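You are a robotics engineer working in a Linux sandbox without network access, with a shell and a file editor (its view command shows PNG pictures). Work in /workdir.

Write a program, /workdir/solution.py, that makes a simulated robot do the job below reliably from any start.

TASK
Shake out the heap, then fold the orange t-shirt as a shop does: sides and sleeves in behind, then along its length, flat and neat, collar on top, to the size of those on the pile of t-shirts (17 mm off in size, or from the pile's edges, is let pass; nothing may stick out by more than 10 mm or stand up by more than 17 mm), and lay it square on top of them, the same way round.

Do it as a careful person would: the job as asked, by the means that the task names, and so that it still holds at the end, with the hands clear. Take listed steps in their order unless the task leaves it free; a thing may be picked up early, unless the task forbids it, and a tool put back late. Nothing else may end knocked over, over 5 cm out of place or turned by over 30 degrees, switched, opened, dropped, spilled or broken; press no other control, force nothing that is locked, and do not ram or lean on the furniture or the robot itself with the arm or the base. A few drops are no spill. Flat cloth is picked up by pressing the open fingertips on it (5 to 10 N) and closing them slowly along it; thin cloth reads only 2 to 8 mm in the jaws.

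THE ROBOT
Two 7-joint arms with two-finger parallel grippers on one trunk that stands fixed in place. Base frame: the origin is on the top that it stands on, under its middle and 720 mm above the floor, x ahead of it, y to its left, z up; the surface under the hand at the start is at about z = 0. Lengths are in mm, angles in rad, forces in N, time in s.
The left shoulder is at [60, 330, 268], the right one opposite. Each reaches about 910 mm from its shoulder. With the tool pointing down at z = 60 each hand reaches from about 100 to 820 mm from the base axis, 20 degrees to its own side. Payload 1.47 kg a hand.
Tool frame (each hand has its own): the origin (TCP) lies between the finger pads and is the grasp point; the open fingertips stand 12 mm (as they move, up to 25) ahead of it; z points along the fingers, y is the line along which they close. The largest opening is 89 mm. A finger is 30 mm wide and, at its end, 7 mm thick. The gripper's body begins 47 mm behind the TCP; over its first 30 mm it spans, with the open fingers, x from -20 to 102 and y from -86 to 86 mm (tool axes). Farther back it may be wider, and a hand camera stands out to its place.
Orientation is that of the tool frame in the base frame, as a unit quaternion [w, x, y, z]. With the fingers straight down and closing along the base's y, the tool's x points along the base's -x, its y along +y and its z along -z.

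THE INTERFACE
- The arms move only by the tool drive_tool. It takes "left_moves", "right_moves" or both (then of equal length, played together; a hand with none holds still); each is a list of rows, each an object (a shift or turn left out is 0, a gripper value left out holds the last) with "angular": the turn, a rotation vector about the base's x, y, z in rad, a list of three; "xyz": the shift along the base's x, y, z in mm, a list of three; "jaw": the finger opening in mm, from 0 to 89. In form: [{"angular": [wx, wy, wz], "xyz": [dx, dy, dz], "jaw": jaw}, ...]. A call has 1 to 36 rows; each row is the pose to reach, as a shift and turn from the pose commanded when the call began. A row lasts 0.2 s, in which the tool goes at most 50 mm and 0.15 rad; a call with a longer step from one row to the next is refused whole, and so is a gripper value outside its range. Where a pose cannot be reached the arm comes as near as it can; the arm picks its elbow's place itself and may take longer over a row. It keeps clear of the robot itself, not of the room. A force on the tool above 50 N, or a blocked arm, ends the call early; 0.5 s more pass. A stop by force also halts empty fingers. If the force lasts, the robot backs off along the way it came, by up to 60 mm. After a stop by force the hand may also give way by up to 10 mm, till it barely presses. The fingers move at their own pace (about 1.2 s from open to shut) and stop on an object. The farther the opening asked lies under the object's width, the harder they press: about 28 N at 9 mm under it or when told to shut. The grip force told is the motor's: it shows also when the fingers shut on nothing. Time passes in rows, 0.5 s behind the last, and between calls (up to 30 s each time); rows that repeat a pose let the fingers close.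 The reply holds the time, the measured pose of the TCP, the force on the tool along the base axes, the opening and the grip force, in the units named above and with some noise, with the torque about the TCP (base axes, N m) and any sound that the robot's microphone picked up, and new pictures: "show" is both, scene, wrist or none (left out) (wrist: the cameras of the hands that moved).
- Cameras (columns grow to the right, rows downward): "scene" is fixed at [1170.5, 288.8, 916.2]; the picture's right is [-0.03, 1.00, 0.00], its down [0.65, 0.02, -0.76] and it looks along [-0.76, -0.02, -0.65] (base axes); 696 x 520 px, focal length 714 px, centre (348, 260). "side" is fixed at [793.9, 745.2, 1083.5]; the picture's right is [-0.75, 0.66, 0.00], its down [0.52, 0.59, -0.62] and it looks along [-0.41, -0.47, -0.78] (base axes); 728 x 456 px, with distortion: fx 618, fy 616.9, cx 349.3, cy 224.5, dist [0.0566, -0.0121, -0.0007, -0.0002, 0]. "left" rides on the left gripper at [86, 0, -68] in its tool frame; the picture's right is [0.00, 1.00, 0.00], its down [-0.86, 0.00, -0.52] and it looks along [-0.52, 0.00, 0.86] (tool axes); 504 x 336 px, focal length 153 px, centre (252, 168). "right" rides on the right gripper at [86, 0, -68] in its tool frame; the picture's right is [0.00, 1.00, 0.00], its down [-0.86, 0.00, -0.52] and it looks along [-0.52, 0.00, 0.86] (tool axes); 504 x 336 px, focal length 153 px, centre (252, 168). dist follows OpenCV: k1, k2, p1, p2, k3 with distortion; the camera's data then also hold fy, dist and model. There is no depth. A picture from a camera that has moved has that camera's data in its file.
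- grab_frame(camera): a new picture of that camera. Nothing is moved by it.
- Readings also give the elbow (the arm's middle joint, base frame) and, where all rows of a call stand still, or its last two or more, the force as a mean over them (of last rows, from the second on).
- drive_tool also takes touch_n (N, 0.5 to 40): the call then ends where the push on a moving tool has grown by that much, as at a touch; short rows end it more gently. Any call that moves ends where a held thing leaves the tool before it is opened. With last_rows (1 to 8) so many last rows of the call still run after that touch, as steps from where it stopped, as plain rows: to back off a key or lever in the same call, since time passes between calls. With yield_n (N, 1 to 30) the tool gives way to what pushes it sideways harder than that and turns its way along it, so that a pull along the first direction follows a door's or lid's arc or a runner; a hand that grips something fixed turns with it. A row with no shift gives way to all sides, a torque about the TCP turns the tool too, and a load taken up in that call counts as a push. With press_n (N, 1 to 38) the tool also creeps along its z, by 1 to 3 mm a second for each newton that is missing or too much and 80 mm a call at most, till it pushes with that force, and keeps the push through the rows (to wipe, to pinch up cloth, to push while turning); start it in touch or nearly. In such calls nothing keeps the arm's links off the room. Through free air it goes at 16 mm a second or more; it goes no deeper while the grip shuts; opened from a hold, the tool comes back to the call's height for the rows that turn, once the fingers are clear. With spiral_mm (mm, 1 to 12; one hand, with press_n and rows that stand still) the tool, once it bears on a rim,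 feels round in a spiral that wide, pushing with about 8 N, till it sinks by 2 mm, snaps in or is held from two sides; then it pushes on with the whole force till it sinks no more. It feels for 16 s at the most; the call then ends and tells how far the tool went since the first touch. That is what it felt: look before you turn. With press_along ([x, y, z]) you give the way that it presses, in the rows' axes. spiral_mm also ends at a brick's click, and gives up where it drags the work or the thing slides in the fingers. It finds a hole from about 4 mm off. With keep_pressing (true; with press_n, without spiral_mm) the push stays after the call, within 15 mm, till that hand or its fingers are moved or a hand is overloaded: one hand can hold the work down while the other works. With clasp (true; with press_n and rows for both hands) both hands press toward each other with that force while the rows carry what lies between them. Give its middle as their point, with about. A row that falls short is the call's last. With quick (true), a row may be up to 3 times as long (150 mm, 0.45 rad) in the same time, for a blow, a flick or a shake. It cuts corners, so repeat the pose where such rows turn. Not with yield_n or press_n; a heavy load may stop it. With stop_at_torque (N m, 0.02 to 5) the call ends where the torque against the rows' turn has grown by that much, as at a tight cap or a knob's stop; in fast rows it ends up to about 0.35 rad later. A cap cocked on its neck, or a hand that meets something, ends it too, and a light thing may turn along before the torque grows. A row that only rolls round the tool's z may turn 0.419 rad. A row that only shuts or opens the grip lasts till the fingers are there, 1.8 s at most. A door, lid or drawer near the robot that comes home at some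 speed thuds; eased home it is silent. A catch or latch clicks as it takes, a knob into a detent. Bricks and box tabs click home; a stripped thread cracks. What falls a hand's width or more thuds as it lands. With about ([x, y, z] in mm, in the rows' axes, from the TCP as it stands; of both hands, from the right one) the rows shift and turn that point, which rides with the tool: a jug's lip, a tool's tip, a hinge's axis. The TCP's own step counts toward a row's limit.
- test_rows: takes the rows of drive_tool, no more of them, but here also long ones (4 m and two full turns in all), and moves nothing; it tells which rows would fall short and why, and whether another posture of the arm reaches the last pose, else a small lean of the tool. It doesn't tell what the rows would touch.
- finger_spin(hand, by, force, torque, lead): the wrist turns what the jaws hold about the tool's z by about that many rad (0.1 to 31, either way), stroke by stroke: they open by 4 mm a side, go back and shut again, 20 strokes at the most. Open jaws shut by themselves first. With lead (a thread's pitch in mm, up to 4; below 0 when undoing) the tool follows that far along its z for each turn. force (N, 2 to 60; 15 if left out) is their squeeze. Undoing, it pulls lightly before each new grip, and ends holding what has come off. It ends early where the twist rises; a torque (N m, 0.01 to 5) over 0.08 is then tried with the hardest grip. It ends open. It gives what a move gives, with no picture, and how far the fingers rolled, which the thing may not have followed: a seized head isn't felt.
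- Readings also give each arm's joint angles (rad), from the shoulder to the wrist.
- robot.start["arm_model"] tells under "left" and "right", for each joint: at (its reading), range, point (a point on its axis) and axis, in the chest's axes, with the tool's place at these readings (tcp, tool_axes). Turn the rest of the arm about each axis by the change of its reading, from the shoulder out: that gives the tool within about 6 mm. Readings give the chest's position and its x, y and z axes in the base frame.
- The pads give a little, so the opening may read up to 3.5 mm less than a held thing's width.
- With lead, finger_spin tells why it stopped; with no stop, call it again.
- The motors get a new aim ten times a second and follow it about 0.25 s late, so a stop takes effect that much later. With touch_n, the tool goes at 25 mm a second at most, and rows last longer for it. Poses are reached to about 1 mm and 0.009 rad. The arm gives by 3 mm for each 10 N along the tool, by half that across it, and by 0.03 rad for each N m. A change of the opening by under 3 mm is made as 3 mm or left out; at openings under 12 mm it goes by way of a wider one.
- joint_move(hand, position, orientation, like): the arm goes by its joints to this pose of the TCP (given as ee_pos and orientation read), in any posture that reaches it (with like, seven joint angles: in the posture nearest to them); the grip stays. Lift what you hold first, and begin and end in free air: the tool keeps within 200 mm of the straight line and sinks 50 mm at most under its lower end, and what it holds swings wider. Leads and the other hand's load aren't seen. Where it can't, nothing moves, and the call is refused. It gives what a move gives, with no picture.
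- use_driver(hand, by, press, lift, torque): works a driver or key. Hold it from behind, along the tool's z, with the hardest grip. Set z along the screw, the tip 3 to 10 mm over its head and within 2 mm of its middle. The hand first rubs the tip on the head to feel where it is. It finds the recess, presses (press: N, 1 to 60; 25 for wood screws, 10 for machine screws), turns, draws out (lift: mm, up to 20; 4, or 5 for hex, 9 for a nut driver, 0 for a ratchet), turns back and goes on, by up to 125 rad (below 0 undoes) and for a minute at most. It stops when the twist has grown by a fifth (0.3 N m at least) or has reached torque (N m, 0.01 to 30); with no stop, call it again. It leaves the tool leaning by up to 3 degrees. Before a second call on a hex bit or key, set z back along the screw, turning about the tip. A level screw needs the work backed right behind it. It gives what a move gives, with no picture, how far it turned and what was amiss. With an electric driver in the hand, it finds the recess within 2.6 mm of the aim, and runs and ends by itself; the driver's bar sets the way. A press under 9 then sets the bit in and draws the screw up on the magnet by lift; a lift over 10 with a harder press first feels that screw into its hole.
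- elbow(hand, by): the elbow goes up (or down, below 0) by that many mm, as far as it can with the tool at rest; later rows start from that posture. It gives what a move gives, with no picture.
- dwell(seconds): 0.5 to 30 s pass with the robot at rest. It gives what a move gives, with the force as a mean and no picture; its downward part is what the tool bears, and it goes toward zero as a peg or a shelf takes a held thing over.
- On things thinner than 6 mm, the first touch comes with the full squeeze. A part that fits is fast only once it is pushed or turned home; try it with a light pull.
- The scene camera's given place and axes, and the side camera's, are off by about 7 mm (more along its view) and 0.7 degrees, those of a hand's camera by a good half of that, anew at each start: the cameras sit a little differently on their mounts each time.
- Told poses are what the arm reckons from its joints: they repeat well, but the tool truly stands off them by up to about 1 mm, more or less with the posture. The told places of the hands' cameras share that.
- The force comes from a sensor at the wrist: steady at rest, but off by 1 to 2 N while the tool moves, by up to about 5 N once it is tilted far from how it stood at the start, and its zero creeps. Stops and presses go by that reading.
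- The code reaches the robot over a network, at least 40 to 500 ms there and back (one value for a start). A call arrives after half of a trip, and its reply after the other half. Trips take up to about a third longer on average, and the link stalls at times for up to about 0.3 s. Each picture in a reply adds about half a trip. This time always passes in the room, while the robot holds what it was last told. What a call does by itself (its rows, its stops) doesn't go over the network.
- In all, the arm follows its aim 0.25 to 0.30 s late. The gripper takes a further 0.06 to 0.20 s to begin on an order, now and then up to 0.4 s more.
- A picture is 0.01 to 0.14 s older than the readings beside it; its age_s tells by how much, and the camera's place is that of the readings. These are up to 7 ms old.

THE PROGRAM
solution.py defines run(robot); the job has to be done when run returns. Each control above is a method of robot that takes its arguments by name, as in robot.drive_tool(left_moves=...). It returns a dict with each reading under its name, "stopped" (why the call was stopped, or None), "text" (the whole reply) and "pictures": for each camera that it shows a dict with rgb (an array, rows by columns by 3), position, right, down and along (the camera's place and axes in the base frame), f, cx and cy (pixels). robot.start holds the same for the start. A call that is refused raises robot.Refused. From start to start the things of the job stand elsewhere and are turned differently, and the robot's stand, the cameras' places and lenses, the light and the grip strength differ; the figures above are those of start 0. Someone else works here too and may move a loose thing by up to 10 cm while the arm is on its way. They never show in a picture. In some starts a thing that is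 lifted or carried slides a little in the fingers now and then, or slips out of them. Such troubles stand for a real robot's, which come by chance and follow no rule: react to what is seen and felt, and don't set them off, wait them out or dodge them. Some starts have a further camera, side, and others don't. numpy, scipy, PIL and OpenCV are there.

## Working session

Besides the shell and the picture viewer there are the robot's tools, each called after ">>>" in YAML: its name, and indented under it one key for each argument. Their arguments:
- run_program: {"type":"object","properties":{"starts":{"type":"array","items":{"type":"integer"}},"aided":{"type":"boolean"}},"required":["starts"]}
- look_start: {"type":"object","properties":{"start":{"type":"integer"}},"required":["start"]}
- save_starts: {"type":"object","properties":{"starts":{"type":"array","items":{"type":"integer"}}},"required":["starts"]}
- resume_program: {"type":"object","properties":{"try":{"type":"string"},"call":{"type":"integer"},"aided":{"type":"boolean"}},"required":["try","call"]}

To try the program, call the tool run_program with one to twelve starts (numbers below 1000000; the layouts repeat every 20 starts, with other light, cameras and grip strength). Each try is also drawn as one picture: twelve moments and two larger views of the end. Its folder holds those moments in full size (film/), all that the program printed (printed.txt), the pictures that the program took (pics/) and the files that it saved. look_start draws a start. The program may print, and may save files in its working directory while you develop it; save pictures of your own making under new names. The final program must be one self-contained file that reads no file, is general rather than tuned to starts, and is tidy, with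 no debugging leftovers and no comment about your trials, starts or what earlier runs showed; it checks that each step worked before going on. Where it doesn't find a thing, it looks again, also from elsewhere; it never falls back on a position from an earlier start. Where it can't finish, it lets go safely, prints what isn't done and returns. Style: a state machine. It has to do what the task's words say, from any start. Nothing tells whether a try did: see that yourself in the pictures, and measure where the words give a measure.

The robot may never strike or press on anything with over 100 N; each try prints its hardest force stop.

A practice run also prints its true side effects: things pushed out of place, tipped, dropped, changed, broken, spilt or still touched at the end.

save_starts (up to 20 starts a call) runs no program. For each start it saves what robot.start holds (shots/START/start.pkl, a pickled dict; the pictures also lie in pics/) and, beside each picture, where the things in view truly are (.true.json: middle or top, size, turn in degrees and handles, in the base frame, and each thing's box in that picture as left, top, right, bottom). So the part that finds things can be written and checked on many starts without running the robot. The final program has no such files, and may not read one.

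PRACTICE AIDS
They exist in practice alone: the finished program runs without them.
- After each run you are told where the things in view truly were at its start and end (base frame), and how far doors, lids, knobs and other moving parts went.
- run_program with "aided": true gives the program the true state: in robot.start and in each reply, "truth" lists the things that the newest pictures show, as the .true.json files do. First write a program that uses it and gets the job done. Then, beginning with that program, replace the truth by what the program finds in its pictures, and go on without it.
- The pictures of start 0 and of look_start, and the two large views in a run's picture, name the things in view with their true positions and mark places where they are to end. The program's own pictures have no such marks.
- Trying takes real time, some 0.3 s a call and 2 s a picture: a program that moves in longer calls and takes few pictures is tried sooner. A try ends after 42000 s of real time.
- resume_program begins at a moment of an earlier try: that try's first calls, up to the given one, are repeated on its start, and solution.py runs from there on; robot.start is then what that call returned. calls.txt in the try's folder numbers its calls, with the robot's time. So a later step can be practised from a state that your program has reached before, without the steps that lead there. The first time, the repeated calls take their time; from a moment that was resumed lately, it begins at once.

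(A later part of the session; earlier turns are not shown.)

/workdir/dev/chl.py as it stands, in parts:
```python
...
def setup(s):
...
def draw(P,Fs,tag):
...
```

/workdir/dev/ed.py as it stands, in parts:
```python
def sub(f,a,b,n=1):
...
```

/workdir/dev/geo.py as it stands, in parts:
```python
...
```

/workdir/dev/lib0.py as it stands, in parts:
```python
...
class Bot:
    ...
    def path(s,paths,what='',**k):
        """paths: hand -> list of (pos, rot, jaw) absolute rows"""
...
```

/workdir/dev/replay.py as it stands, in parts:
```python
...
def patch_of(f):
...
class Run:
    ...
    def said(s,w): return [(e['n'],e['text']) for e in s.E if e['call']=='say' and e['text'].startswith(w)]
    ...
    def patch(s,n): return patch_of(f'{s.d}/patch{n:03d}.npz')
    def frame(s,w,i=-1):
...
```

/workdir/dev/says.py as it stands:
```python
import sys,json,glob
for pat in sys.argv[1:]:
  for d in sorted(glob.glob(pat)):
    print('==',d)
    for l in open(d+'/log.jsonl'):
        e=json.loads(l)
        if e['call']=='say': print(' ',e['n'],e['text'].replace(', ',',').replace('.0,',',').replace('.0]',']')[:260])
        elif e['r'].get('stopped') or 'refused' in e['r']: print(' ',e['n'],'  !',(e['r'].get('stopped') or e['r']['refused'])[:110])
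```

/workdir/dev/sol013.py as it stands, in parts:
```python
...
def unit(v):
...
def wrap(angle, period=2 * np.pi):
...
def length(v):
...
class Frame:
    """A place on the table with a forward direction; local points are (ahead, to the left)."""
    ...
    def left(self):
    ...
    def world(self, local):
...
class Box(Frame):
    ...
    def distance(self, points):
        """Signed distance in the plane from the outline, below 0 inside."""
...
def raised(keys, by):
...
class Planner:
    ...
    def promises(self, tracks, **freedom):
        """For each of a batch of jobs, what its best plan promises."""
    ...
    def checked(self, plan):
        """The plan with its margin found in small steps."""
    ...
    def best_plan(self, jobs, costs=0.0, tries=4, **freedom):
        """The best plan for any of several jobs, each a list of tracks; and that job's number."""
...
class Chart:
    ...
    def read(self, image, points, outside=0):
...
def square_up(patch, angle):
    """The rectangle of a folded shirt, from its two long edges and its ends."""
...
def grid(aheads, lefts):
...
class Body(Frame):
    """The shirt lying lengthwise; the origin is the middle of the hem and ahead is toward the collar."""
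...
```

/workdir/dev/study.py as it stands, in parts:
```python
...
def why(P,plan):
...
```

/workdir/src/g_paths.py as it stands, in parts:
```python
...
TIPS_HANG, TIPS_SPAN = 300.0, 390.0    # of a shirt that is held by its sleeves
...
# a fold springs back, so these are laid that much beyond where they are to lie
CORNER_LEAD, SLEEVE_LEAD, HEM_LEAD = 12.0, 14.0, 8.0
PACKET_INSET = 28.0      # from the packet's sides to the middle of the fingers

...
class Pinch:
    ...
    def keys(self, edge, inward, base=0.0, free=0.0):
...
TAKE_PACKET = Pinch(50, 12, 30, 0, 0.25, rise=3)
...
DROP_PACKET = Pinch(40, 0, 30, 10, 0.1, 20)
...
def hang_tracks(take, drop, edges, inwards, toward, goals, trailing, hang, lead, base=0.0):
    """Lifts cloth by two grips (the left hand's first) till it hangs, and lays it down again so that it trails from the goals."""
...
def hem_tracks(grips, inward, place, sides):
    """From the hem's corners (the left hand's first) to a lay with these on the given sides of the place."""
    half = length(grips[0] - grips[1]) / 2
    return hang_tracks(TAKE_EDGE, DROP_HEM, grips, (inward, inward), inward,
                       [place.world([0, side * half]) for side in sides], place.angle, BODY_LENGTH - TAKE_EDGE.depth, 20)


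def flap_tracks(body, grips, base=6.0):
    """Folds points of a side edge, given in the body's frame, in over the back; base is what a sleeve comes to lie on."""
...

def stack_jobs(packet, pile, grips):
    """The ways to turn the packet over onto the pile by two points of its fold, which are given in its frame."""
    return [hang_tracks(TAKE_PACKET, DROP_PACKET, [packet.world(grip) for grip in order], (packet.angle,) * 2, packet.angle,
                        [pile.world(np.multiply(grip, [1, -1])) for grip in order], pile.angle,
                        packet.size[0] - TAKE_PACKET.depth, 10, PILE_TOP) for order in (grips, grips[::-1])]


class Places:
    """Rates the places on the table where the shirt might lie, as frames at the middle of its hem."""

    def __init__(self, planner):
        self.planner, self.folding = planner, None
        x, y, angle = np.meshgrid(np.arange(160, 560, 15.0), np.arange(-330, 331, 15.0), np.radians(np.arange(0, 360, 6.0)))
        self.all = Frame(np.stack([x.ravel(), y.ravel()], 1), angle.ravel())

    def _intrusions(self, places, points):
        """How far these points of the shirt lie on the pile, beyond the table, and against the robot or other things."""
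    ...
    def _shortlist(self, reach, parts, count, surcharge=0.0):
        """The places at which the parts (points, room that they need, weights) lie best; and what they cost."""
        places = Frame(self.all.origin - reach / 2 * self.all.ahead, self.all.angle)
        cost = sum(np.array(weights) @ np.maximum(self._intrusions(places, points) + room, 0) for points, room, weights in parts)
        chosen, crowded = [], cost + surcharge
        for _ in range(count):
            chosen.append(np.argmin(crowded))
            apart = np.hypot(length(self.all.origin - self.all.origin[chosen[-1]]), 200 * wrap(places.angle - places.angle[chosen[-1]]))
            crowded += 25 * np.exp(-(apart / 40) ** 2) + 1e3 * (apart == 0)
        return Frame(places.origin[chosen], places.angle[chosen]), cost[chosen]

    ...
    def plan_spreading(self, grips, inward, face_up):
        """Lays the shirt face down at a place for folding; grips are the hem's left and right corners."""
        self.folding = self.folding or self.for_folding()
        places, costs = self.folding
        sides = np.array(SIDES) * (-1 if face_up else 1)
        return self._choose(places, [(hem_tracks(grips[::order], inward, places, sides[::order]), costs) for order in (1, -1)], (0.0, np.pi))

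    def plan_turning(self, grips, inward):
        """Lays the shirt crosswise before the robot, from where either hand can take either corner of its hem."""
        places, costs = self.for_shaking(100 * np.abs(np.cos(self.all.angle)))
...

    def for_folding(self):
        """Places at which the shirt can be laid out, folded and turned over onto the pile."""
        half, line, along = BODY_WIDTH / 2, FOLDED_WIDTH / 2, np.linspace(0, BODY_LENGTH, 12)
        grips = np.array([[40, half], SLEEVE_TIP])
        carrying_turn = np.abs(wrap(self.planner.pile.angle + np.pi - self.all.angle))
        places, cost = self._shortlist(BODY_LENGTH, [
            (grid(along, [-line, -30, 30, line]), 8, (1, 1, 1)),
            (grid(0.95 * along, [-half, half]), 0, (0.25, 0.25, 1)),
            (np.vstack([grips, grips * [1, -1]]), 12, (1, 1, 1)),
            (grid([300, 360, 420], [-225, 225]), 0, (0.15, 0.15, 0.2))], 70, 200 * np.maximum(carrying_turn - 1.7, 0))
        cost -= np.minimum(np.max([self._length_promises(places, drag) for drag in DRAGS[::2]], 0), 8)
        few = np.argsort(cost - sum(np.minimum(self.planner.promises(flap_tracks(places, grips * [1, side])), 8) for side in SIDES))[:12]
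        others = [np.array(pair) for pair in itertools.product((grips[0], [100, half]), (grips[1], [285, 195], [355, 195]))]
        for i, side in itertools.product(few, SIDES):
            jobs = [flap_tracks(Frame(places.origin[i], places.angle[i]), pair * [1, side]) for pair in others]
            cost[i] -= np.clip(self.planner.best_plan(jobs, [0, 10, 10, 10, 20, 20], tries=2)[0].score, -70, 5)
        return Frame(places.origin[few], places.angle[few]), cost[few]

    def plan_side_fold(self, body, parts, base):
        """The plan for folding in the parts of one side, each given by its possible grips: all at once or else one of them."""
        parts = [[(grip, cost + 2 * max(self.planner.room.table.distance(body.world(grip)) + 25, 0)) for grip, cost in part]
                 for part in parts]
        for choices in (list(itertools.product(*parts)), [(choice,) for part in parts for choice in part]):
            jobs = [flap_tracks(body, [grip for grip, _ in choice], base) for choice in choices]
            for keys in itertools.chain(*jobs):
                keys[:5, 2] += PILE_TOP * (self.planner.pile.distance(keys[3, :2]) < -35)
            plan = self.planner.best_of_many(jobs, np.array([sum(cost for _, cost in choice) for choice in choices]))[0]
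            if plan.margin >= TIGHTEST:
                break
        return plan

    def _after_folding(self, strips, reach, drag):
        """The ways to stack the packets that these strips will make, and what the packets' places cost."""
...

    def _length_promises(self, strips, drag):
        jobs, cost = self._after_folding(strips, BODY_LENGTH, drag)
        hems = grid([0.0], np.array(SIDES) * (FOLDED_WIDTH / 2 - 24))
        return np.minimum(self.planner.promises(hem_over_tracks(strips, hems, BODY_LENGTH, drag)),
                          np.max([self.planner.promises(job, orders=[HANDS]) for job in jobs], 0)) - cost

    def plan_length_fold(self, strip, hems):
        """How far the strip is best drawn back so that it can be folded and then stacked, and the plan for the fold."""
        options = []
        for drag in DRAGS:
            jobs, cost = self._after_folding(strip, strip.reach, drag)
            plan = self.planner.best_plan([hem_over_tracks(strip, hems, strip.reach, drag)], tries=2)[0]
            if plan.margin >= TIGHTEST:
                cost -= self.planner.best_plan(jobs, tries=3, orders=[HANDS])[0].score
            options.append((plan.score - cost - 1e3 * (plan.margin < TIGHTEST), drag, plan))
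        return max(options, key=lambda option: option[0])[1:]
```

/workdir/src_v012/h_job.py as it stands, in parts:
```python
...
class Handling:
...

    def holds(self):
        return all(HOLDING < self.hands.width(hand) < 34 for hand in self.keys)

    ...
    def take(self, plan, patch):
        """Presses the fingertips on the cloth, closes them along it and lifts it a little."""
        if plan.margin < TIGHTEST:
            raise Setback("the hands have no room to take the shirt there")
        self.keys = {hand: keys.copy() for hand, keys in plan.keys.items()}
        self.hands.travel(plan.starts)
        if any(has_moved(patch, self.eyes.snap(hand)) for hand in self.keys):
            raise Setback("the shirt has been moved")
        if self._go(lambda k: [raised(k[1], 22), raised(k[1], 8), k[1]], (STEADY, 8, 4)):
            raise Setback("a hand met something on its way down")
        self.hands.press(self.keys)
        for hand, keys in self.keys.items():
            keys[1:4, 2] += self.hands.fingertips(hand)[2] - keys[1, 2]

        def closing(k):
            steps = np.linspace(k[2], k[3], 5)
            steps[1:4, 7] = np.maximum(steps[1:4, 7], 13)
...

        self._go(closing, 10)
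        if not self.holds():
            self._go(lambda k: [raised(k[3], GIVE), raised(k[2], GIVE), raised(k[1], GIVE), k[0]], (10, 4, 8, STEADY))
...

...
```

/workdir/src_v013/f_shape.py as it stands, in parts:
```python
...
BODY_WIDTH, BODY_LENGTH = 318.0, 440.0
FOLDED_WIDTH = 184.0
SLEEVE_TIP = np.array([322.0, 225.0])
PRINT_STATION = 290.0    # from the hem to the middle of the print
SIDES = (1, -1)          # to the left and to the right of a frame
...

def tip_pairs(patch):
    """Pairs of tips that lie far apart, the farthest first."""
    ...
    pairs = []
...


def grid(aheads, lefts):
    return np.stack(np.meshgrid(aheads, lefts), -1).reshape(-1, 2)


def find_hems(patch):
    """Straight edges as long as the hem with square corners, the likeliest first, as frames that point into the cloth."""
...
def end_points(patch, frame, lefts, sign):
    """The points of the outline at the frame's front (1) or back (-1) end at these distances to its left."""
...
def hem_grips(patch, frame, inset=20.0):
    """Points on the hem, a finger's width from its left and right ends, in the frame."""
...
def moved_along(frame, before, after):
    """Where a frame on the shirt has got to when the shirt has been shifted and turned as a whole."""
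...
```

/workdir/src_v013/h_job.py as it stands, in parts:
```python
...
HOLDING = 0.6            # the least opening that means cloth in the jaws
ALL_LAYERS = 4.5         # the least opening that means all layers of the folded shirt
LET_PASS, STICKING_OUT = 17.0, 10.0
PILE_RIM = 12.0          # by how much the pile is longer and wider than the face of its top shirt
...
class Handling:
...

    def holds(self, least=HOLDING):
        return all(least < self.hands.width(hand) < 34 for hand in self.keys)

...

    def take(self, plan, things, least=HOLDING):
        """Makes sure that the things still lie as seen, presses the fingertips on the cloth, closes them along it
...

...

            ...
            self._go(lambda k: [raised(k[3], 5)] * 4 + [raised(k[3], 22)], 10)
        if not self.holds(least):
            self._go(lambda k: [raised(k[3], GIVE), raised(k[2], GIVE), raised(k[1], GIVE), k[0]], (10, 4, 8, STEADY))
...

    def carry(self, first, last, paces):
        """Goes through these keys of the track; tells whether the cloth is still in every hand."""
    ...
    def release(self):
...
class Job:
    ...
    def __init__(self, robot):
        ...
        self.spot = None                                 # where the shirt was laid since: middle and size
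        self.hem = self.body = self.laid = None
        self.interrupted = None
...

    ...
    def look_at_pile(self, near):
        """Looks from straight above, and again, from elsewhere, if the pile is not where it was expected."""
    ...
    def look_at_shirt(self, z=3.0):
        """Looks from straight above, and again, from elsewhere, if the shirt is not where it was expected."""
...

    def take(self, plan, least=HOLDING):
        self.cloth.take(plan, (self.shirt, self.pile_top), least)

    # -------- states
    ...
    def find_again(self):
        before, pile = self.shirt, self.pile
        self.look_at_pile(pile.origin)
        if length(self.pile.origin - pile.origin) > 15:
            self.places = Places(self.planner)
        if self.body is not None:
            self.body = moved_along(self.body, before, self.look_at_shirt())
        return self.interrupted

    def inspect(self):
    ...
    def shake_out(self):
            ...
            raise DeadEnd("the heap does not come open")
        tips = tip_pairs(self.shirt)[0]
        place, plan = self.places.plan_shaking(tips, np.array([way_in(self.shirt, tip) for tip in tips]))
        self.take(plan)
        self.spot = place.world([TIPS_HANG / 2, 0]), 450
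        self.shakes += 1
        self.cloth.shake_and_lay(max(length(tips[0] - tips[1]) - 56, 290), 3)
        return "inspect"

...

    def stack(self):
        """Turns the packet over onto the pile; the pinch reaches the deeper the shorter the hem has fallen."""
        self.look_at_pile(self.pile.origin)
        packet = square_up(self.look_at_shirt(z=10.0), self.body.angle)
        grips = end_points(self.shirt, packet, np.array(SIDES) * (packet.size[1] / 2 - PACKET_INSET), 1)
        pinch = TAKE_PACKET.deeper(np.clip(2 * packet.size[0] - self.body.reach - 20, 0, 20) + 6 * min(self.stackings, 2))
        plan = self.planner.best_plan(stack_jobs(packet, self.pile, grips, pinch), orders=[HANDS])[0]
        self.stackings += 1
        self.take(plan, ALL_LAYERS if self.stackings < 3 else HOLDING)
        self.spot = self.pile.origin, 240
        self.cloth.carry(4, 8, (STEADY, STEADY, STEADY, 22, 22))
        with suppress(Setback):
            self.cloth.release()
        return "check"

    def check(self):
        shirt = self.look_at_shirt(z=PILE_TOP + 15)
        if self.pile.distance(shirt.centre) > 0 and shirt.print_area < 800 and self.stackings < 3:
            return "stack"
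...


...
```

```bash
cd /workdir; cat dev/trace.py | head -60; for s in 26 37 14 51 4 49 55 62 67 0; do python3 dev/says.py runs/013_start$s | grep -E "^==|PLAN|fit_body|STATE (spread|fold_length)|TRUE z3|SETBACK" | awk '/fold_length/{exit} {print}' | tail -n +3 | sed 's/lean.pitch.*//' | cut -c1-150 | sed "s/^/$s/"; done
```

```text
# ======== development only
import sys as _sys
def _trace(robot):
    say=robot.say
    r1=lambda v:np.round(v,1).tolist() if not isinstance(v,str) else v
    def wrap_state(name):
        f=getattr(Job,name)
        def g(self):
            say('STATE',name,'t',self.hands.reading.get('t'),'real',round(_time.time()-robot._t))
            if _time.time()-robot._t>LIMIT and name not in('check',): say('out of time'); return 'done'
            try: return f(self)
            except Setback as e: say('SETBACK',name,e); raise
        setattr(Job,name,g)
    for n in STATES: wrap_state(n)
    take=Handling.take
    def take2(self,plan,patch,*a,**k):
        say('PLAN',why(self.hands.planner,plan),'from',[np.round(t[3,:2]).tolist() for t in plan.keys.values()],'to',[np.round(t[-4,:2]).tolist() for t in plan.keys.values()],'lean/pitch',[np.round(t[[3,-4],4:6],2).ravel().tolist() for t in plan.keys.values()])
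        return take(self,plan,patch,*a,**k)
    Handling.take=take2
    look=Job.look_at_shirt
    def look2(self,*a,**k):
        p=look(self,*a,**k); np.savez_compressed(f'patch{robot._n:03d}.npz',outline=p.outline,z=k.get('z',3.))
        say('LOOK area',round(p.area),'print',round(p.print_area)); return p
    Job.look_at_shirt=look2
    for name in('fit_body','fit_strip','square_up'):
        def mk(name,f):
            def g(*a,**k):
                b=f(*a,**k); say(name,{n:r1(np.degrees(v) if n=='angle' else v) for n,v in vars(b).items()}); return b
            return g
        globals()[name]=mk(name,globals()[name])
STATES=['survey','find_again','inspect','shake_out','spread','fold_sides','fold_length','stack','check']
LIMIT=9000
def variant(s): pass
def run(robot):
    robot=Logged(robot); variant(start_no()); _trace(robot)
    Job(robot).run()
26  45 STATE spread t 92.8 real 2882
26  45 PLAN 30/117 lr  from [[254,172],[477,-4]] to [[611,85],[469,-161]] 
26  65 TRUE z3 [[15,167,2],[9,-137,-28],[312,172,9],[309,-168,5],[428,7,2]] top 30.0 open 0.91
26  65 fit_body {'origin': [539,-74],'angle': 147.4,'width': 286,'reach': 432.4}
26  65 PLAN 13/1 rl  from [[449,-159],[196,-46]] to [[485,-102],[278,83]] 
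26  80 PLAN 14/30 r  from [[282,253]] to [[231,173]] 
26  95 PLAN 3/51 rl l:room 3@3.2 from [[574,41],[337,191]] to [[550,3],[310,148]] 
37  47 STATE spread t 98.3 real 3012
37  47 PLAN 30/37 lr  from [[272,147],[493,-30]] to [[574,16],[364,-173]] 
37  67 STATE spread t 169.6 real 4072
37  67 PLAN 6/150 lr  from [[566,17],[351,-172]] to [[506,131],[363,-117]] 
37  87 TRUE z3 [[16,154,6],[12,-163,-2],[310,160,8],[324,-160,1],[416,6,7]] top 46.0 open 0.89
37  87 fit_body {'origin': [448.6,-4.6],'angle': 149.5,'width': 322,'reach': 423.8}
37  87 PLAN 6/8 rl  from [[354,-106],[94,-0]] to [[404,-21],[187,157]] 
37  102 PLAN 17/29 r  from [[414,185]] to [[370,97]] 
37  116 PLAN 7/20 rl  from [[455,119],[209,281]] to [[443,96],[170,206]] 
37  131 PLAN 12/0 l  from [[238,241]] to [[219,205]] 
14  64 STATE spread t 124.1 real 2846
14  64 PLAN 5/168 lr  from [[216,212],[433,34]] to [[486,186],[428,-88]] 
14  85 TRUE z3 [[30,168,3],[13,-149,-9],[307,223,17],[348,-170,1],[427,13,2]] top 42.0 open 0.89
14  85 fit_body {'origin': [467.3,27.3],'angle': 167.7,'width': 304,'reach': 431.8}
14  85 PLAN 6/2 rl  from [[411,-92],[121,-100]] to [[429,-9],[169,121]] 
14  101 PLAN 11/39 rl  from [[417,186],[251,256]] to [[397,75],[216,68]] 
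51  43 STATE spread t 90.5 real 3075
51  43 PLAN 11/77 lr  from [[249,190],[480,28]] to [[546,187],[487,-89]] 
51  63 TRUE z3 [[12,153,2],[15,-159,-9],[317,188,8],[321,-178,7],[429,10,2]] top 27.0 open 0.94
51  63 fit_body {'origin': [527.3,37.6],'angle': 168.3,'width': 305,'reach': 427.4}
51  63 PLAN 6/1 rl  from [[472,-82],[186,-75]] to [[489,1],[224,110]] 
51  79 PLAN 13/26 rl  from [[475,197],[246,293]] to [[458,106],[211,93]] 
4  42 STATE spread t 90.9 real 2488
4  42 PLAN 12/87 lr  from [[297,223],[488,18]] to [[510,193],[423,-74]] 
4  62 TRUE z3 [[29,160,2],[12,-157,1],[303,176,11],[346,-186,34],[423,16,2]] top 59.0 open 0.87
4  62 fit_body {'origin': [477,51.4],'angle': 163.8,'width': 325,'reach': 423.0}
4  62 PLAN 4/1 rl l:pile 4@3.0 from [[410,-71],[113,-26]] to [[438,26],[164,149]] 
4  70 SETBACK fold_sides the fingers did not catch the cloth
4  76 PLAN 5/2 rl  from [[412,-67],[130,-10]] to [[437,21],[170,126]] 
4  91 PLAN 0/12 rl l:room 0@0.2 l:miss -0@8.4 from [[442,207],[213,330]] to [[419,125],[158,142]] 
49  44 STATE spread t 86.9 real 3061
49  44 PLAN 10/42 lr  from [[212,247],[445,90]] to [[501,202],[443,-73]] 
49  65 TRUE z3 [[14,163,2],[27,-154,2],[322,191,1],[330,-170,7],[428,12,2]] top 34.0 open 0.91
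49  65 fit_body {'origin': [486.6,54.9],'angle': 168.9,'width': 324,'reach': 433.0}
49  65 PLAN 13/1 rl  from [[431,-75],[112,-60]] to [[451,28],[150,135]] 
49  81 PLAN 13/32 rl  from [[489,195],[206,299]] to [[470,100],[168,108]] 
55  46 STATE spread t 97.0 real 2730
55  46 PLAN -6/47 lr l:room -6@9.0 from [[123,114],[404,113]] to [[501,202],[443,-73]] 
55  62 SETBACK spread a hand was stopped (stopped in row 17 (left hand): the arm was blocked (forearm on something outside); the commanded pose is now t
55  71 STATE spread t 182.7 real 4069
55  71 PLAN 11/48 lr  from [[486,214],[432,-56]] to [[500,199],[443,-70]] 
55  92 TRUE z3 [[11,149,2],[15,-160,0],[321,187,7],[316,-158,8],[421,7,2]] top 24.0 open 0.93
55  92 fit_body {'origin': [489.4,61.7],'angle': 169.1,'width': 323,'reach': 428.0}
55  92 PLAN 14/2 rl  from [[434,-69],[145,-65]] to [[454,34],[184,140]] 
55  107 PLAN 9/9 rl  from [[438,212],[228,298]] to [[422,129],[194,129]] 
62  44 STATE spread t 95.6 real 3338
62  44 PLAN 15/-9 lr  from [[311,-31],[458,-265]] to [[404,-111],[126,-111]] 
62  64 STATE spread t 168.2 real 4277
62  64 PLAN 17/21 lr  from [[403,-113],[121,-114]] to [[520,150],[239,120]] 
62  84 TRUE z3 [[6,156,12],[14,-162,2],[336,239,8],[328,-162,1],[429,11,2]] top 28.0 open 0.95
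62  84 fit_body {'origin': [381.8,153.5],'angle': -83.2,'width': 324,'reach': 435.0}
62  84 PLAN 13/5 lr  from [[522,140],[632,-127]] to [[420,128],[374,-158]] 
62  100 PLAN 13/5 lr  from [[249,88],[234,-177]] to [[348,97],[414,-160]] 
67  44 STATE spread t 95.1 real 2576
67  44 PLAN 12/-10 lr  from [[213,-73],[417,-269]] to [[520,-169],[243,-228]] 
67  64 STATE spread t 168.1 real 3796
67  64 PLAN 21/13 lr  from [[528,-166],[256,-228]] to [[433,116],[178,2]] 
67  84 TRUE z3 [[15,166,5],[11,-153,2],[323,160,1],[339,-218,10],[433,4,2]] top 35.0 open 0.94
67  84 fit_body {'origin': [305.3,75.7],'angle': -65.7,'width': 318,'reach': 435.4}
67  84 PLAN 16/0 l  from [[440,104]] to [[352,64]] 
67  98 PLAN 17/3 l  from [[585,-192]] to [[476,-242]] 
67  112 PLAN 14/1 lr  from [[193,-4],[247,-315]] to [[276,33],[474,-212]] 
0  46 STATE spread t 89.1 real 3314
0  46 PLAN 5/9 lr  from [[334,225],[179,-1]] to [[537,351],[263,351]] 
0  65 STATE spread t 162.0 real 5039
0  65 PLAN 8/118 lr  from [[534,347],[256,354]] to [[359,136],[81,136]] 
0  87 TRUE z3 [[14,149,2],[11,-165,13],[290,139,1],[364,-218,6],[429,26,2]] top 57.0 open 0.88
0  87 fit_body {'origin': [212.5,155],'angle': -85.7,'width': 321,'reach': 435.4}
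0  87 PLAN 10/6 lr  from [[350,110],[386,-164]] to [[255,103],[258,-174]] 
0  95 SETBACK fold_sides the fingers did not catch the cloth
0  101 PLAN 6/13 lr  from [[331,109],[336,-148]] to [[274,104],[305,-151]] 
0  104 SETBACK fold_sides the shirt or the pile has been moved
0  112 TRUE z3 [[11,158,8],[-6,-157,13],[257,111,1],[342,-237,6],[421,5,2]] top 47.0 open 0.82
0  114 PLAN 10/12 lr  from [[333,109],[337,-150]] to [[272,104],[304,-152]] 
0  129 PLAN 17/9 r  from [[76,124]] to [[189,124]] 
0  144 PLAN 6/2 l  from [[31,-153]] to [[237,-156]] 
0  158 PLAN 6/4 r  from [[323,-139]] to [[277,-139]] 
```

```bash
cd /workdir; cat > /tmp/lane2.py <<'E'
exec(open('/workdir/dev/chl.py').read())
C={6:[(518,-99,144),(503,-132,138),(425,60,180)],14:[(518,-99,144),(503,-132,138),(488,-69,144)],17:[(488,-69,144),(429,22,162),(500,-110,140)],4:[(471,25,150),(485,45,162),(470,0,146)]}
for s in map(int,sys.argv[1:]):
    P=setup(s); pl=Places(P); c=np.array(C[s],float); F=Frame(c[:,:2],np.radians(c[:,2]))
    print(s,'length promises',[np.round(pl._length_promises(F,d)).tolist() for d in DRAGS[::2]])
    for g in([[40,159],[322,225]],[[40,159],[305,200]]): print('  flap promises',[np.round(P.promises(flap_tracks(F,np.array(g)*[1,side]))).tolist() for side in SIDES])
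    for i in range(len(c)):
        B=Body(F.origin[i],F.angle[i],318,432); d,p=pl.plan_length_fold(B,grid([0.],[62.,-62])); jobs,k=pl._after_folding(B,432,d); q,n=P.best_plan(jobs,orders=[HANDS])
        print('  ',c[i],'half',d,why(P,p),'| stack',round(k),why(P,q),flush=True)
E
(python3 /tmp/lane2.py 4 6 > /tmp/o1 &  python3 /tmp/lane2.py 14 17 > /tmp/o2; wait); cat /tmp/o1 /tmp/o2 | cut -c1-190
```

```text
4 length promises [[-130.0, -85.0, -103.0], [-42.0, -78.0, -75.0], [-296.0, -85.0, -551.0]]
  flap promises [[-170.0, 0.0, -202.0], [-10.0, -47.0, -11.0]]
  flap promises [[-155.0, -29.0, -171.0], [-258.0, -168.0, -198.0]]
   [471.  25. 150.] half 140.0 13/1 rl  | stack 4 6/5 lr 
   [485.  45. 162.] half 250.0 13/3 rl  | stack 17 7/3 lr 
   [470.   0. 146.] half 140.0 14/1 rl  | stack 24 5/4 lr 
6 length promises [[-26.0, -39.0, -57.0], [-446.0, -1281.0, -59.0], [-3460.0, -3809.0, -33.0]]
  flap promises [[-65.0, -233.0, -52.0], [-175.0, -377.0, -108.0]]
  flap promises [[-15.0, -21.0, -11.0], [-175.0, -377.0, -83.0]]
   [518. -99. 144.] half 70.0 9/1 rl  | stack 2 8/3 lr 
   [ 503. -132.  138.] half 140.0 14/1 rl  | stack 11 9/3 lr 
   [425.  60. 180.] half 200.0 11/4 rl  | stack 6 7/5 lr 
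14 length promises [[-83.0, -78.0, -82.0], [-456.0, -1287.0, -49.0], [-3429.0, -3958.0, -2624.0]]
  flap promises [[-54.0, -233.0, -209.0], [-176.0, -332.0, -2066.0]]
  flap promises [[0.0, 0.0, -178.0], [-176.0, -332.0, -140.0]]
   [518. -99. 144.] half 140.0 9/1 rl  | stack 4 3/4 lr arms 3@10.0
   [ 503. -132.  138.] half 0.0 9/2 rl  | stack 7 10/6 lr 
   [488. -69. 144.] half 70.0 14/1 rl  | stack 2 11/6 lr 
17 length promises [[-67.0, -85.0, -88.0], [-55.0, -66.0, -440.0], [-2627.0, -52.0, -3149.0]]
  flap promises [[-209.0, -7.0, -225.0], [-2219.0, -245.0, -161.0]]
  flap promises [[-178.0, -0.0, -158.0], [-131.0, -958.0, -161.0]]
   [488. -69. 144.] half 200.0 14/1 rl  | stack 8 4/6 lr 
   [429.  22. 162.] half 250.0 12/2 rl  | stack 8 4/8 lr 
   [ 500. -110.  140.] half 0.0 12/1 rl  | stack 10 5/6 lr 
```

```bash
cd /workdir; cat > /tmp/pm.py <<'E'
import json,sys,glob
for d in sorted(glob.glob(sys.argv[1])):
    last=None; out=[]
    for l in open(d+'/log.jsonl'):
        e=json.loads(l)
        if e['call']=='say':
            if e['text'].startswith('STATE'): st=e['text'].split()[1]
            continue
        for t in e['r'].get('truth') or []:
            if 'pile' in t['name']:
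                p=t.get('top') or t.get('middle'); y=t.get('turn',t.get('yaw',0))
                if last is None or abs(p[0]-last[0])+abs(p[1]-last[1])>4: out.append((e['n'],st if out else '',[round(v) for v in p[:2]])); last=p
    print(d,out)
E
python3 /tmp/pm.py 'runs/013_*'; python3 dev/says.py runs/013_start3 runs/013_start33 | grep -vE "TRUE|square_up" | cut -c1-170 | head -64; python3 dev/strip.py view/a.png 640 2.4 0:6 runs/013_start3 runs/013_start33 runs/013_start0
```

```text
runs/013_start0 []
runs/013_start14 []
runs/013_start26 []
runs/013_start3 []
runs/013_start33 []
runs/013_start37 []
runs/013_start4 []
runs/013_start49 []
runs/013_start51 []
runs/013_start55 []
runs/013_start62 []
runs/013_start67 []
== runs/013_start3
  0 STATE survey t 0.0 real 0
  20 STATE inspect t 32.0 real 143
  23 LOOK area 32456 print 0
  23 STATE shake_out t 35.9 real 157
  23 PLAN 7/21 lr  from [[488,340],[328,226]] to [[220,75],[610,75]] lean/pitch [[-0,0.03,0,-0.02],[0,-0,0,0]]
  30 JAWS [3.9,6.5]
  34   ! stopped in row 12 (left hand): the force on the tool changed by as much as was asked; the commanded pose now l
  37 RELEASE jaws [3.6,6]
  38 STATE inspect t 81.9 real 2816
  43 LOOK area 95776 print 0
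  43 STATE spread t 90.2 real 2862
  43 PLAN -6/273 lr l:pile -6@7.0 from [[575,295],[297,295]] to [[499,135],[222,164]] lean/pitch [[0,0,0.5,-0],[0,0,0.5,-0]]
  51 JAWS [2.9,3.1]
  55   ! stopped in row 6 (right hand): the force on the tool changed by as much as was asked; the commanded pose now l
  58 RELEASE jaws [2.9,3.1]
  59 STATE inspect t 155.6 real 4012
  65 LOOK area 134928 print 2241
  65 STATE spread t 167.0 real 4046
  65 PLAN -4/225 lr l:pile -4@3.1 from [[505,126],[223,156]] to [[498,210],[585,-59]] lean/pitch [[0,-0.28,-0.44,-0.03],[0,0.06,-0.67,0.26]]
  68 JAWS [88.9,88.9]
  68 SETBACK spread the shirt or the pile has been moved
  69 STATE find_again t 189.3 real 4101
  80 SETBACK find_again the pile is not to be seen
  80 STATE find_again t 205.4 real 4158
  91 SETBACK find_again the pile is not to be seen
  91 STATE find_again t 227.4 real 4249
  102 SETBACK find_again the pile is not to be seen
  102 STATE find_again t 248.8 real 4321
  113 SETBACK find_again the pile is not to be seen
  113 STATE find_again t 272.0 real 4404
  124 SETBACK find_again the pile is not to be seen
  124 STATE find_again t 295.6 real 4500
  135 SETBACK find_again the pile is not to be seen
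  135 STATE find_again t 320.0 real 4611
  146 SETBACK find_again the pile is not to be seen
  146 STATE find_again t 348.1 real 4726
  157 SETBACK find_again the pile is not to be seen
== runs/013_start33
  0 STATE survey t 0.0 real 0
  20 STATE inspect t 35.3 real 137
  24 LOOK area 31772 print 0
  24 STATE shake_out t 42.5 real 172
  24 PLAN 25/-25 lr  from [[465,-190],[595,-338]] to [[437,307],[558,-64]] lean/pitch [[0,0,0,0],[0,-0.01,0,-0]]
  31 JAWS [6.9,4.4]
  35   ! stopped in row 12 (right hand): the force on the tool changed by as much as was asked; the commanded pose now 
  38 RELEASE jaws [6.9,4.4]
  39 STATE inspect t 91.1 real 3318
  44 LOOK area 100395 print 1791
  44 STATE shake_out t 100.8 real 3361
  44 PLAN 24/-21 lr  from [[232,182],[583,-26]] to [[437,307],[558,-64]] lean/pitch [[0,-0,0,-0],[0,-0,0,-0]]
  51 JAWS [3.9,5.3]
  58 RELEASE jaws [3.9,5.3]
  59 STATE inspect t 151.8 real 4583
  64 LOOK area 97513 print 0
  64 STATE shake_out t 162.5 real 4627
  64 PLAN 13/-27 lr  from [[451,328],[522,-85]] to [[580,-99],[192,-140]] lean/pitch [[0,0,0,0],[0,-0,0,-0]]
  71 JAWS [3.9,3.9]
  78 RELEASE jaws [3.9,3.7]
  79 STATE inspect t 205.7 real 5559
  84 LOOK area 77717 print 0
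  84 STATE shake_out t 214.9 real 5595
  84 PLAN 17/-8 lr  from [[609,-121],[180,-142]] to [[160,240],[160,-150]] lean/pitch [[0,0,0,0],[0,0,0,0]]
  91 JAWS [4.4,6.4]
```

View /workdir/view/a.png

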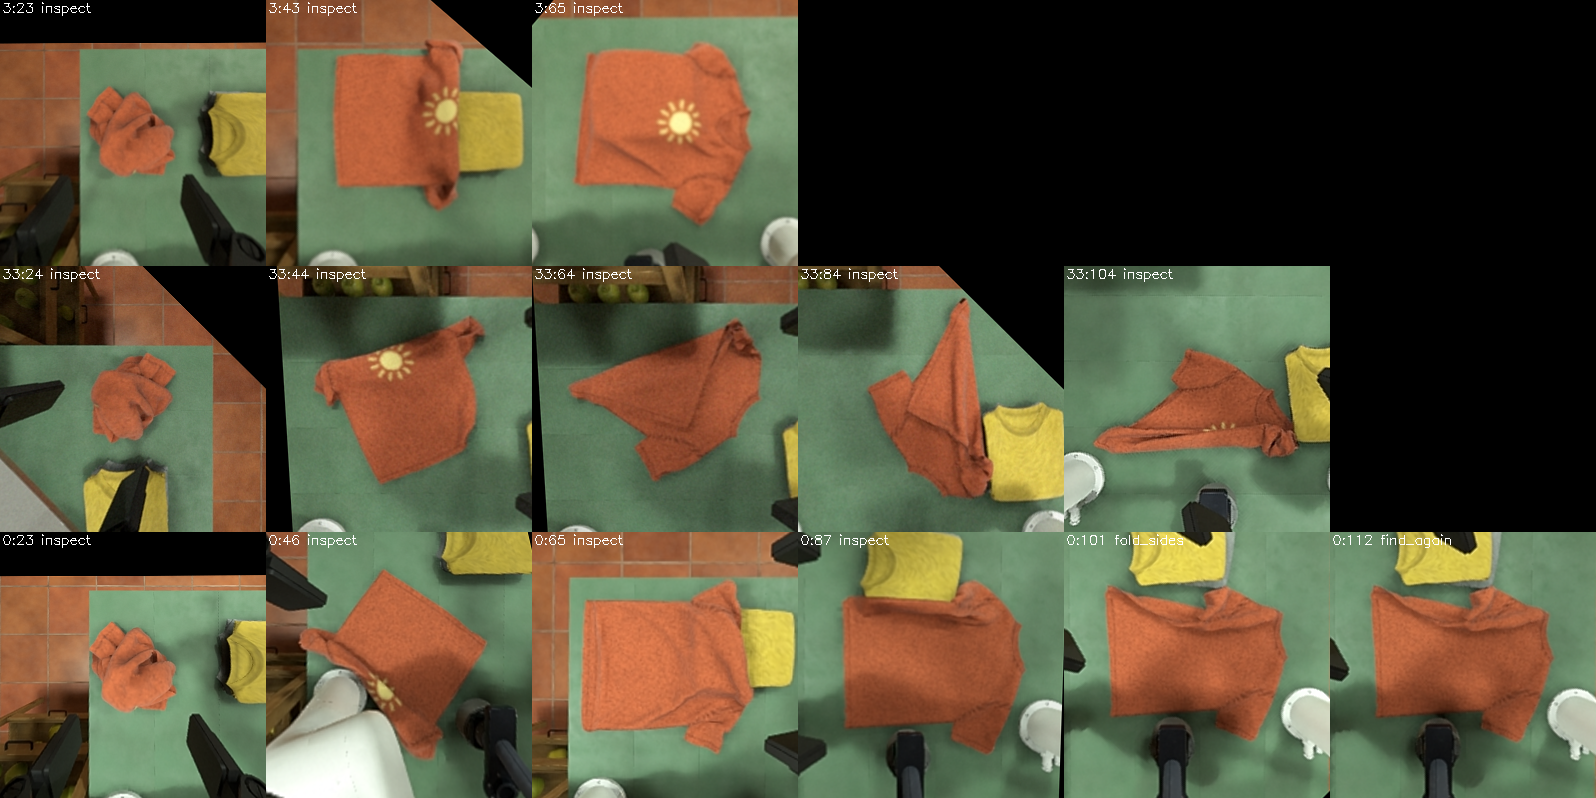

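```bash
cd /workdir; cat > /tmp/e2.py <<'E'
import sys; sys.path.insert(0,'/workdir/dev')
from ed import sub
s=open('/workdir/src/g_paths.py').read()
a=s.index('    def for_folding'); b=s.index('    def plan_side_fold')
s=s[:a]+'''    def for_folding(self):
        """Places at which the shirt can be laid out and folded, and from which it can be turned over onto the pile."""
        half, line, along = BODY_WIDTH / 2, FOLDED_WIDTH / 2, np.linspace(0, BODY_LENGTH, 12)
        carrying_turn = np.abs(wrap(self.planner.pile.angle + np.pi - self.all.angle))
        places, cost = self._shortlist(BODY_LENGTH, [
            (grid(along, [-line, -30, 30, line]), 5, (1, 1, 1)),
            (grid(0.93 * along, [-half, half]), 0, (0.15, 0.5, 1)),
            (grid([30], [-half, half]), 20, (1, 1, 1)),
            (grid([SLEEVE_TIP[0]], [-SLEEVE_TIP[1], SLEEVE_TIP[1]]), 15, (0.6, 0.6, 0.6)),
            (grid([300, 360, 400], [-190, 190]), 0, (0.1, 0.1, 0.3))], 60, 200 * np.maximum(carrying_turn - 1.9, 0))
        pairs = np.array(list(itertools.product(([30, half], [55, half]), SLEEVE_TIP + [[0, 0], [-28, -10], [30, -15]])))
        least = np.inf
        for i in np.argsort(cost):
            place = Frame(places.origin[i], places.angle[i])
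            for side in sorted(SIDES, key=lambda side: -self.planner.pile.distance(place.world([200, side * half]))):
                if cost[i] < least + 20:
                    plan = self.planner.best_plan([flap_tracks(place, pair * [1, side]) for pair in pairs], [0, 6, 6, 5, 11, 11], tries=3)[0]
                    cost[i] += 5 - np.clip(plan.score, -70, 5)
                else:
                    cost[i] += 75
            least = min(least, cost[i])
        few = np.argsort(cost)[:10]
        return Frame(places.origin[few], places.angle[few]), cost[few]

'''+s[b:]
a=s.index('    def _length_promises'); b=s.index('    def plan_length_fold')
s=s[:a]+s[b:]
open('/workdir/src/g_paths.py','w').write(s)
sub('f_shape.py','SLEEVE_TIP = np.array([322.0, 225.0])','SLEEVE_TIP = np.array([322.0, 205.0])')
sub('g_paths.py','CORNER_LEAD, SLEEVE_LEAD, HEM_LEAD = 12.0, 14.0, 8.0','CORNER_LEAD, SLEEVE_LEAD, HEM_LEAD = 20.0, 10.0, -2.0')
sub('g_paths.py','[place.world([0, side * half]) for side in sides]','[place.world([-8, side * half]) for side in sides]')
E
python3 /tmp/e2.py; cat > /tmp/lay.py <<'E'
exec(open('/workdir/dev/chl.py').read())
for s in sys.argv[1:]:
    P=setup(int(s)); t=time.time(); places,cost=Places(P).for_folding()
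    print('==',s,f'{time.time()-t:.0f}s',' '.join(f'({o[0]:.0f},{o[1]:.0f},{np.degrees(a):.0f}):{c:.0f}' for o,a,c in list(zip(places.origin,places.angle,cost))[:6]),flush=True)
    cv2.imwrite(f'/tmp/lay{int(s):02d}.png',draw(P,[Frame(places.origin[i],places.angle[i]) for i in(0,1)],f'{s} cost {cost[0]:.0f}'))
E
(timeout 560 python3 /tmp/lay.py 4 6 0 10 8 2 > /tmp/o1 &  timeout 560 python3 /tmp/lay.py 14 17 3 1 13 7 > /tmp/o2; wait); cat /tmp/o1 /tmp/o2 | cut -c1-170
```

```text
== 4 37s (471,25,150):30 (481,16,156):41 (501,-20,150):54 (503,-42,138):77 (503,-24,144):100 (517,-58,132):126
== 6 84s (503,-132,138):40 (518,-99,144):41 (518,-117,138):44 (425,60,180):49 (501,-50,150):51 (379,38,186):136
== 0 85s (555,241,192):20 (589,233,186):20 (555,256,192):27 (605,195,180):34 (526,254,204):45 (511,269,204):48
== 10 70s (578,-99,144):6 (540,-1,168):10 (571,-59,156):11 (549,-38,162):12 (548,-114,144):15 (547,-163,132):17
== 8 53s (525,-1,168):10 (106,68,354):13 (534,-23,162):14 (496,1,156):16 (140,76,348):17 (561,-65,150):20
== 2 146s (544,-23,174):0 (332,159,276):0 (104,50,330):1 (559,-52,186):2 (109,104,336):3 (416,290,258):3
== 14 30s (488,-84,144):23 (503,-114,144):29 (503,-117,138):30 (488,-87,138):49 (486,-50,150):174 (502,-133,132):181
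== 17 48s (486,-65,150):30 (503,-102,138):40 (134,155,330):53 (503,-84,144):68 (488,-69,144):94 (502,-118,132):115
== 3 85s (559,233,186):33 (544,218,186):46 (574,233,186):49 (544,-218,174):51 (205,175,270):97 (205,205,270):110
== 1 61s (578,-102,138):23 (548,-69,144):34 (544,-148,126):35 (546,-50,150):38 (562,-148,132):38 (548,-72,138):42
== 13 132s (294,40,78):0 (347,474,276):0 (325,-130,90):0 (378,384,264):1 (303,429,264):3 (586,-74,156):3
== 7 151s (133,43,312):3 (296,66,294):4 (295,130,270):5 (499,8,186):6 (378,254,252):6 (332,144,276):6
```

```bash
cd /workdir; cat > /tmp/e3.py <<'E'
import sys; sys.path.insert(0,'/workdir/dev')
from ed import sub
s=open('/workdir/src/g_paths.py').read()
a=s.index('        least = np.inf\n'); b=s.index('    def plan_side_fold')
s=s[:a]+'''        rated = []
        for i in np.argsort(cost):
            place, bound = Frame(places.origin[i], places.angle[i]), min(list(cost[rated[:1]] + 20) + list(cost[rated[5:6]]) + [np.inf])
            for side in sorted(SIDES, key=lambda side: -self.planner.pile.distance(place.world([200, side * half]))):
                jobs = [flap_tracks(place, pair * [1, side]) for pair in pairs]
                score = self.planner.best_plan(jobs, [0, 6, 6, 5, 11, 11], tries=3)[0].score if cost[i] < bound else -np.inf
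                cost[i] += 5 - np.clip(score, -70, 5)
            rated = sorted(rated + [i], key=lambda i: cost[i])[:8]
        return Frame(places.origin[rated], places.angle[rated]), cost[rated]

'''+s[b:]
a=s.index('def stack_jobs'); b=s.index('class Places')
s=s[:a]+'''def stack_jobs(packet, pile, grips):
    """The ways to turn the packet over onto the pile by two points of its fold, which are given in its frame.
    The last stretch is drawn nearly level, which pulls the lower half taut."""
    jobs, hang = [], packet.size[0] - TAKE_PACKET.depth
    for order in (grips, grips[::-1]):
        tracks = hang_tracks(TAKE_PACKET, DROP_PACKET, [packet.world(grip) for grip in order], (packet.angle,) * 2, packet.angle,
                             [pile.world(np.multiply(grip, [1, -1])) for grip in order], pile.angle, hang, STACK_LEAD, PILE_TOP)
        jobs.append([np.insert(keys, 7, raised(0.14 * keys[6] + 0.86 * keys[7], -STACK_DIP), 0) for keys in tracks])
    return jobs


'''+s[b:]
open('/workdir/src/g_paths.py','w').write(s)
sub('g_paths.py','PACKET_INSET = 28.0','STACK_LEAD, STACK_DIP = 25.0, 12.0\nPACKET_INSET = 28.0')
sub('g_paths.py','''        self.folding = self.folding or self.for_folding()
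        places, costs = self.folding
        sides = np.array(SIDES) * (-1 if face_up else 1)
''','''        sides = np.array(SIDES) * (-1 if face_up else 1)
        taking, laying = grips[1, 1] - grips[0, 1], sides[1] * length(grips[1] - grips[0]) * self.all.left[:, 1]
        crossing = np.minimum(np.maximum(taking, laying), np.maximum(-taking, -laying))
        places, costs = self.for_folding(np.clip(crossing - CROSSING, 0, 50))
''')
sub('g_paths.py','self.planner, self.folding = planner, None','self.planner = planner')
sub('g_paths.py','def for_folding(self):','def for_folding(self, surcharge=0.0):')
sub('g_paths.py','60, 200 * np.maximum(carrying_turn - 1.9, 0))','60, surcharge + 200 * np.maximum(carrying_turn - 1.9, 0))')
sub('g_paths.py','''        cost = sum(np.array(weights) @ np.maximum(self._intrusions(places, points) + room, 0) for points, room, weights in parts)
        chosen, crowded = [], cost + surcharge
''','''        cost = surcharge + sum(np.array(weights) @ np.maximum(self._intrusions(places, points) + room, 0) for points, room, weights in parts)
        chosen, crowded = [], cost.copy()
''')
# job
s=open('/workdir/src/h_job.py').read()
a=s.index('    def stack(self)'); b=s.index('    def check(self)')
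s=s[:a]+'''    def stack(self):
        self.look_at_pile(self.pile.origin)
        packet = square_up(self.look_at_shirt(z=10.0), self.body.angle)
        grips = end_points(self.shirt, packet, np.array(SIDES) * (packet.size[1] / 2 - PACKET_INSET), -1)
        plan = self.planner.best_plan(stack_jobs(packet, self.pile, grips), orders=[HANDS])[0]
        self.stackings += 1
        self.take(plan)
        self.spot = self.pile.origin, 240
        self.cloth.carry(4, 8, (STEADY, STEADY, STEADY, 22, 12))
        with suppress(Setback):
            self.cloth.release()
        return "check"

'''+s[b:]
open('/workdir/src/h_job.py','w').write(s)
sub('h_job.py','ALL_LAYERS = 4.5         # the least opening that means all layers of the folded shirt\n','')
sub('h_job.py','''    def holds(self, least=HOLDING):
        return all(least <''','''    def holds(self):
        return all(HOLDING <''')
sub('h_job.py','def take(self, plan, things, least=HOLDING):','def take(self, plan, things):')
sub('h_job.py','if not self.holds(least):','if not self.holds():')
sub('h_job.py','''    def take(self, plan, least=HOLDING):
        self.cloth.take(plan, (self.shirt, self.pile_top), least)
''','''    def take(self, plan):
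        """Cloth that lies on the pile seems to be elsewhere from every side, so only the rest of it is checked."""
        on_table = replace(self.shirt, mask=self.shirt.mask & (self.pile.distance(self.shirt.chart.points) > 50))
        self.cloth.take(plan, [thing for thing in (on_table, self.pile_top) if thing is not None])
''')
sub('h_job.py','''        before, pile = self.shirt, self.pile
        self.look_at_pile(pile.origin)
        if length(self.pile.origin - pile.origin) > 15:
            self.places = Places(self.planner)
        if self.body is not None:
            self.body = moved_along(self.body, before, self.look_at_shirt())
        return self.interrupted
''','''        before, shirt = self.shirt, self.look_at_shirt()
        if self.body is not None:
            self.body = moved_along(self.body, before, shirt)
        try:
            self.look_at_pile(self.pile.origin)
        except Setback:
            if not (self.pile.distance(shirt.chart.points[shirt.mask]) < 0).any():
                raise
            self.pile_top = None    # it lies under the shirt, and is looked at again before the shirt is laid on it
        return self.interrupted
''')
sub('h_job.py','''        tips = tip_pairs(self.shirt)[0]
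''','''        tips = farthest_tips(self.shirt)
        if self.shakes == 1 and self.shirt.area > 0.6 * BODY_WIDTH * BODY_LENGTH:
            tips = tips_near(self.shirt, self.sleeves)
''')
sub('h_job.py','''        self.spot = place.world([TIPS_HANG / 2, 0]), 450
''','''        self.spot = place.world([TIPS_HANG / 2, 0]), 450
        self.sleeves = place.world(grid([TIPS_HANG], np.array(SIDES) * TIPS_SPAN / 2))
''')
sub('h_job.py','self.hem = self.body = self.laid = None','self.sleeves = self.hem = self.body = self.laid = None')
sub('h_job.py','shirt.print_area < 800','shirt.print_area < 250',0)
s=open('/workdir/src/f_shape.py').read()
a=s.index('def tip_pairs'); b=s.index('def grid')
s=s[:a]+'''def farthest_tips(patch):
    hull = cv2.convexHull(patch.outline.astype(np.float32))[:, 0].astype(float)
    return np.array(max(itertools.combinations(hull, 2), key=lambda pair: length(pair[0] - pair[1])))


def tips_near(patch, points):
    """The tips that lie farthest apart near these two points."""
    outward = unit(points - points[::-1])
    return np.array([patch.outline[np.argmax(patch.outline @ out - 0.6 * length(patch.outline - point))]
                     for point, out in zip(points, outward)], float)


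'''+s[b:]
open('/workdir/src/f_shape.py','w').write(s)
E
python3 /tmp/e3.py; cat > /tmp/rp.py <<'E'
exec(open('/workdir/dev/chl.py').read())
for s in sys.argv[1:]:
    d=f'runs/{s}'; P=setup(d); R=Run(d); n,t=[x for x in R.said('STATE spread')][0]; z=[f for f in sorted(glob.glob(d+'/patch*.npz')) if int(f[-7:-4])<=n][-1]
    p=patch_of(z); hem=find_hems(p)[0]; grips=hem.world(hem_grips(p,hem)); up=int([t for m,t in R.said('LOOK') if m<=n][-1].split()[-1])>0 or 1
    t=time.time(); pl=Places(P); F,plan=pl.plan_spreading(grips,hem.angle,True)
    print('==',s,'hem',np.round(hem.origin),round(np.degrees(hem.angle)),'->',np.round(F.origin),round(np.degrees(F.angle)),why(P,plan),f'{time.time()-t:.0f}s',flush=True)
    B=Body(F.origin,F.angle,318,432); dr,q=pl.plan_length_fold(B,grid([0.],[62.,-62])); jobs,k=pl._after_folding(B,432,dr); r,n=P.best_plan(jobs,orders=[HANDS])
    print('     half',dr,why(P,q),'| stack',round(k),why(P,r),flush=True)
E
(timeout 570 python3 /tmp/rp.py 013_start4 013_start26 013_start3 013_start49 013_start62 > /tmp/o1 2>&1 &  timeout 570 python3 /tmp/rp.py 013_start14 013_start37 013_start0 013_start55 013_start67 > /tmp/o2 2>&1; wait); cat /tmp/o1 /tmp/o2 | cut -c1-170
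```

```text
== 013_start4 hem [415. 143.] -137 -> [149. 215.] 330 2/58 lr l:room 2@9.0 87s
     half 70.0 -8/6 lr l:joint -7@1.0 l:self -6@4.0 l:room -8@2.0 | stack 2 -44/26 lr r:room -44@11.0 arms 2@5.4
== 013_start26 hem [385. 107.] -128 -> [ 503. -132.] 138 5/242 lr  274s
     half 140.0 13/1 rl  | stack 19 5/9 lr 
== 013_start3 hem [435. 323.] -90 -> [559. 233.] 186 13/27 lr  85s
     half 70.0 13/2 rl  | stack 10 4/2 lr 
== 013_start14 hem [343. 147.] -129 -> [192. 162.] 318 -0/79 lr l:room 1@9.0 arms -0@9.0 68s
     half 0.0 11/1 lr  | stack 0 -26/55 lr r:self 3@11.0 r:post -2@10.0 r:room -26@11.0
== 013_start37 hem [403.  82.] -129 -> [149. 140.] 330 -3/52 lr r:post -3@9.2 59s
     half 0.0 -20/2 lr l:joint -4@3.0 l:self -5@1.0 r:post -6@1.0 arms -20@2.0 | stack 9 -30/33 lr r:post 1@10.0 r:room -30@11.0
== 013_start0 hem [279.  99.] 145 -> [195. 195.] 0 3/82 lr l:room 3@3.5 202s
     half 70.0 -45/3 lr l:self 3@3.0 arms -45@2.0 | stack 3 12/2 lr 
== 013_start55 hem [263. 143.] -90 -> [510.  14.] 168 1/17 lr r:room 1@0.6 75s
     half 140.0 9/2 rl  | stack 4 9/5 lr 
```

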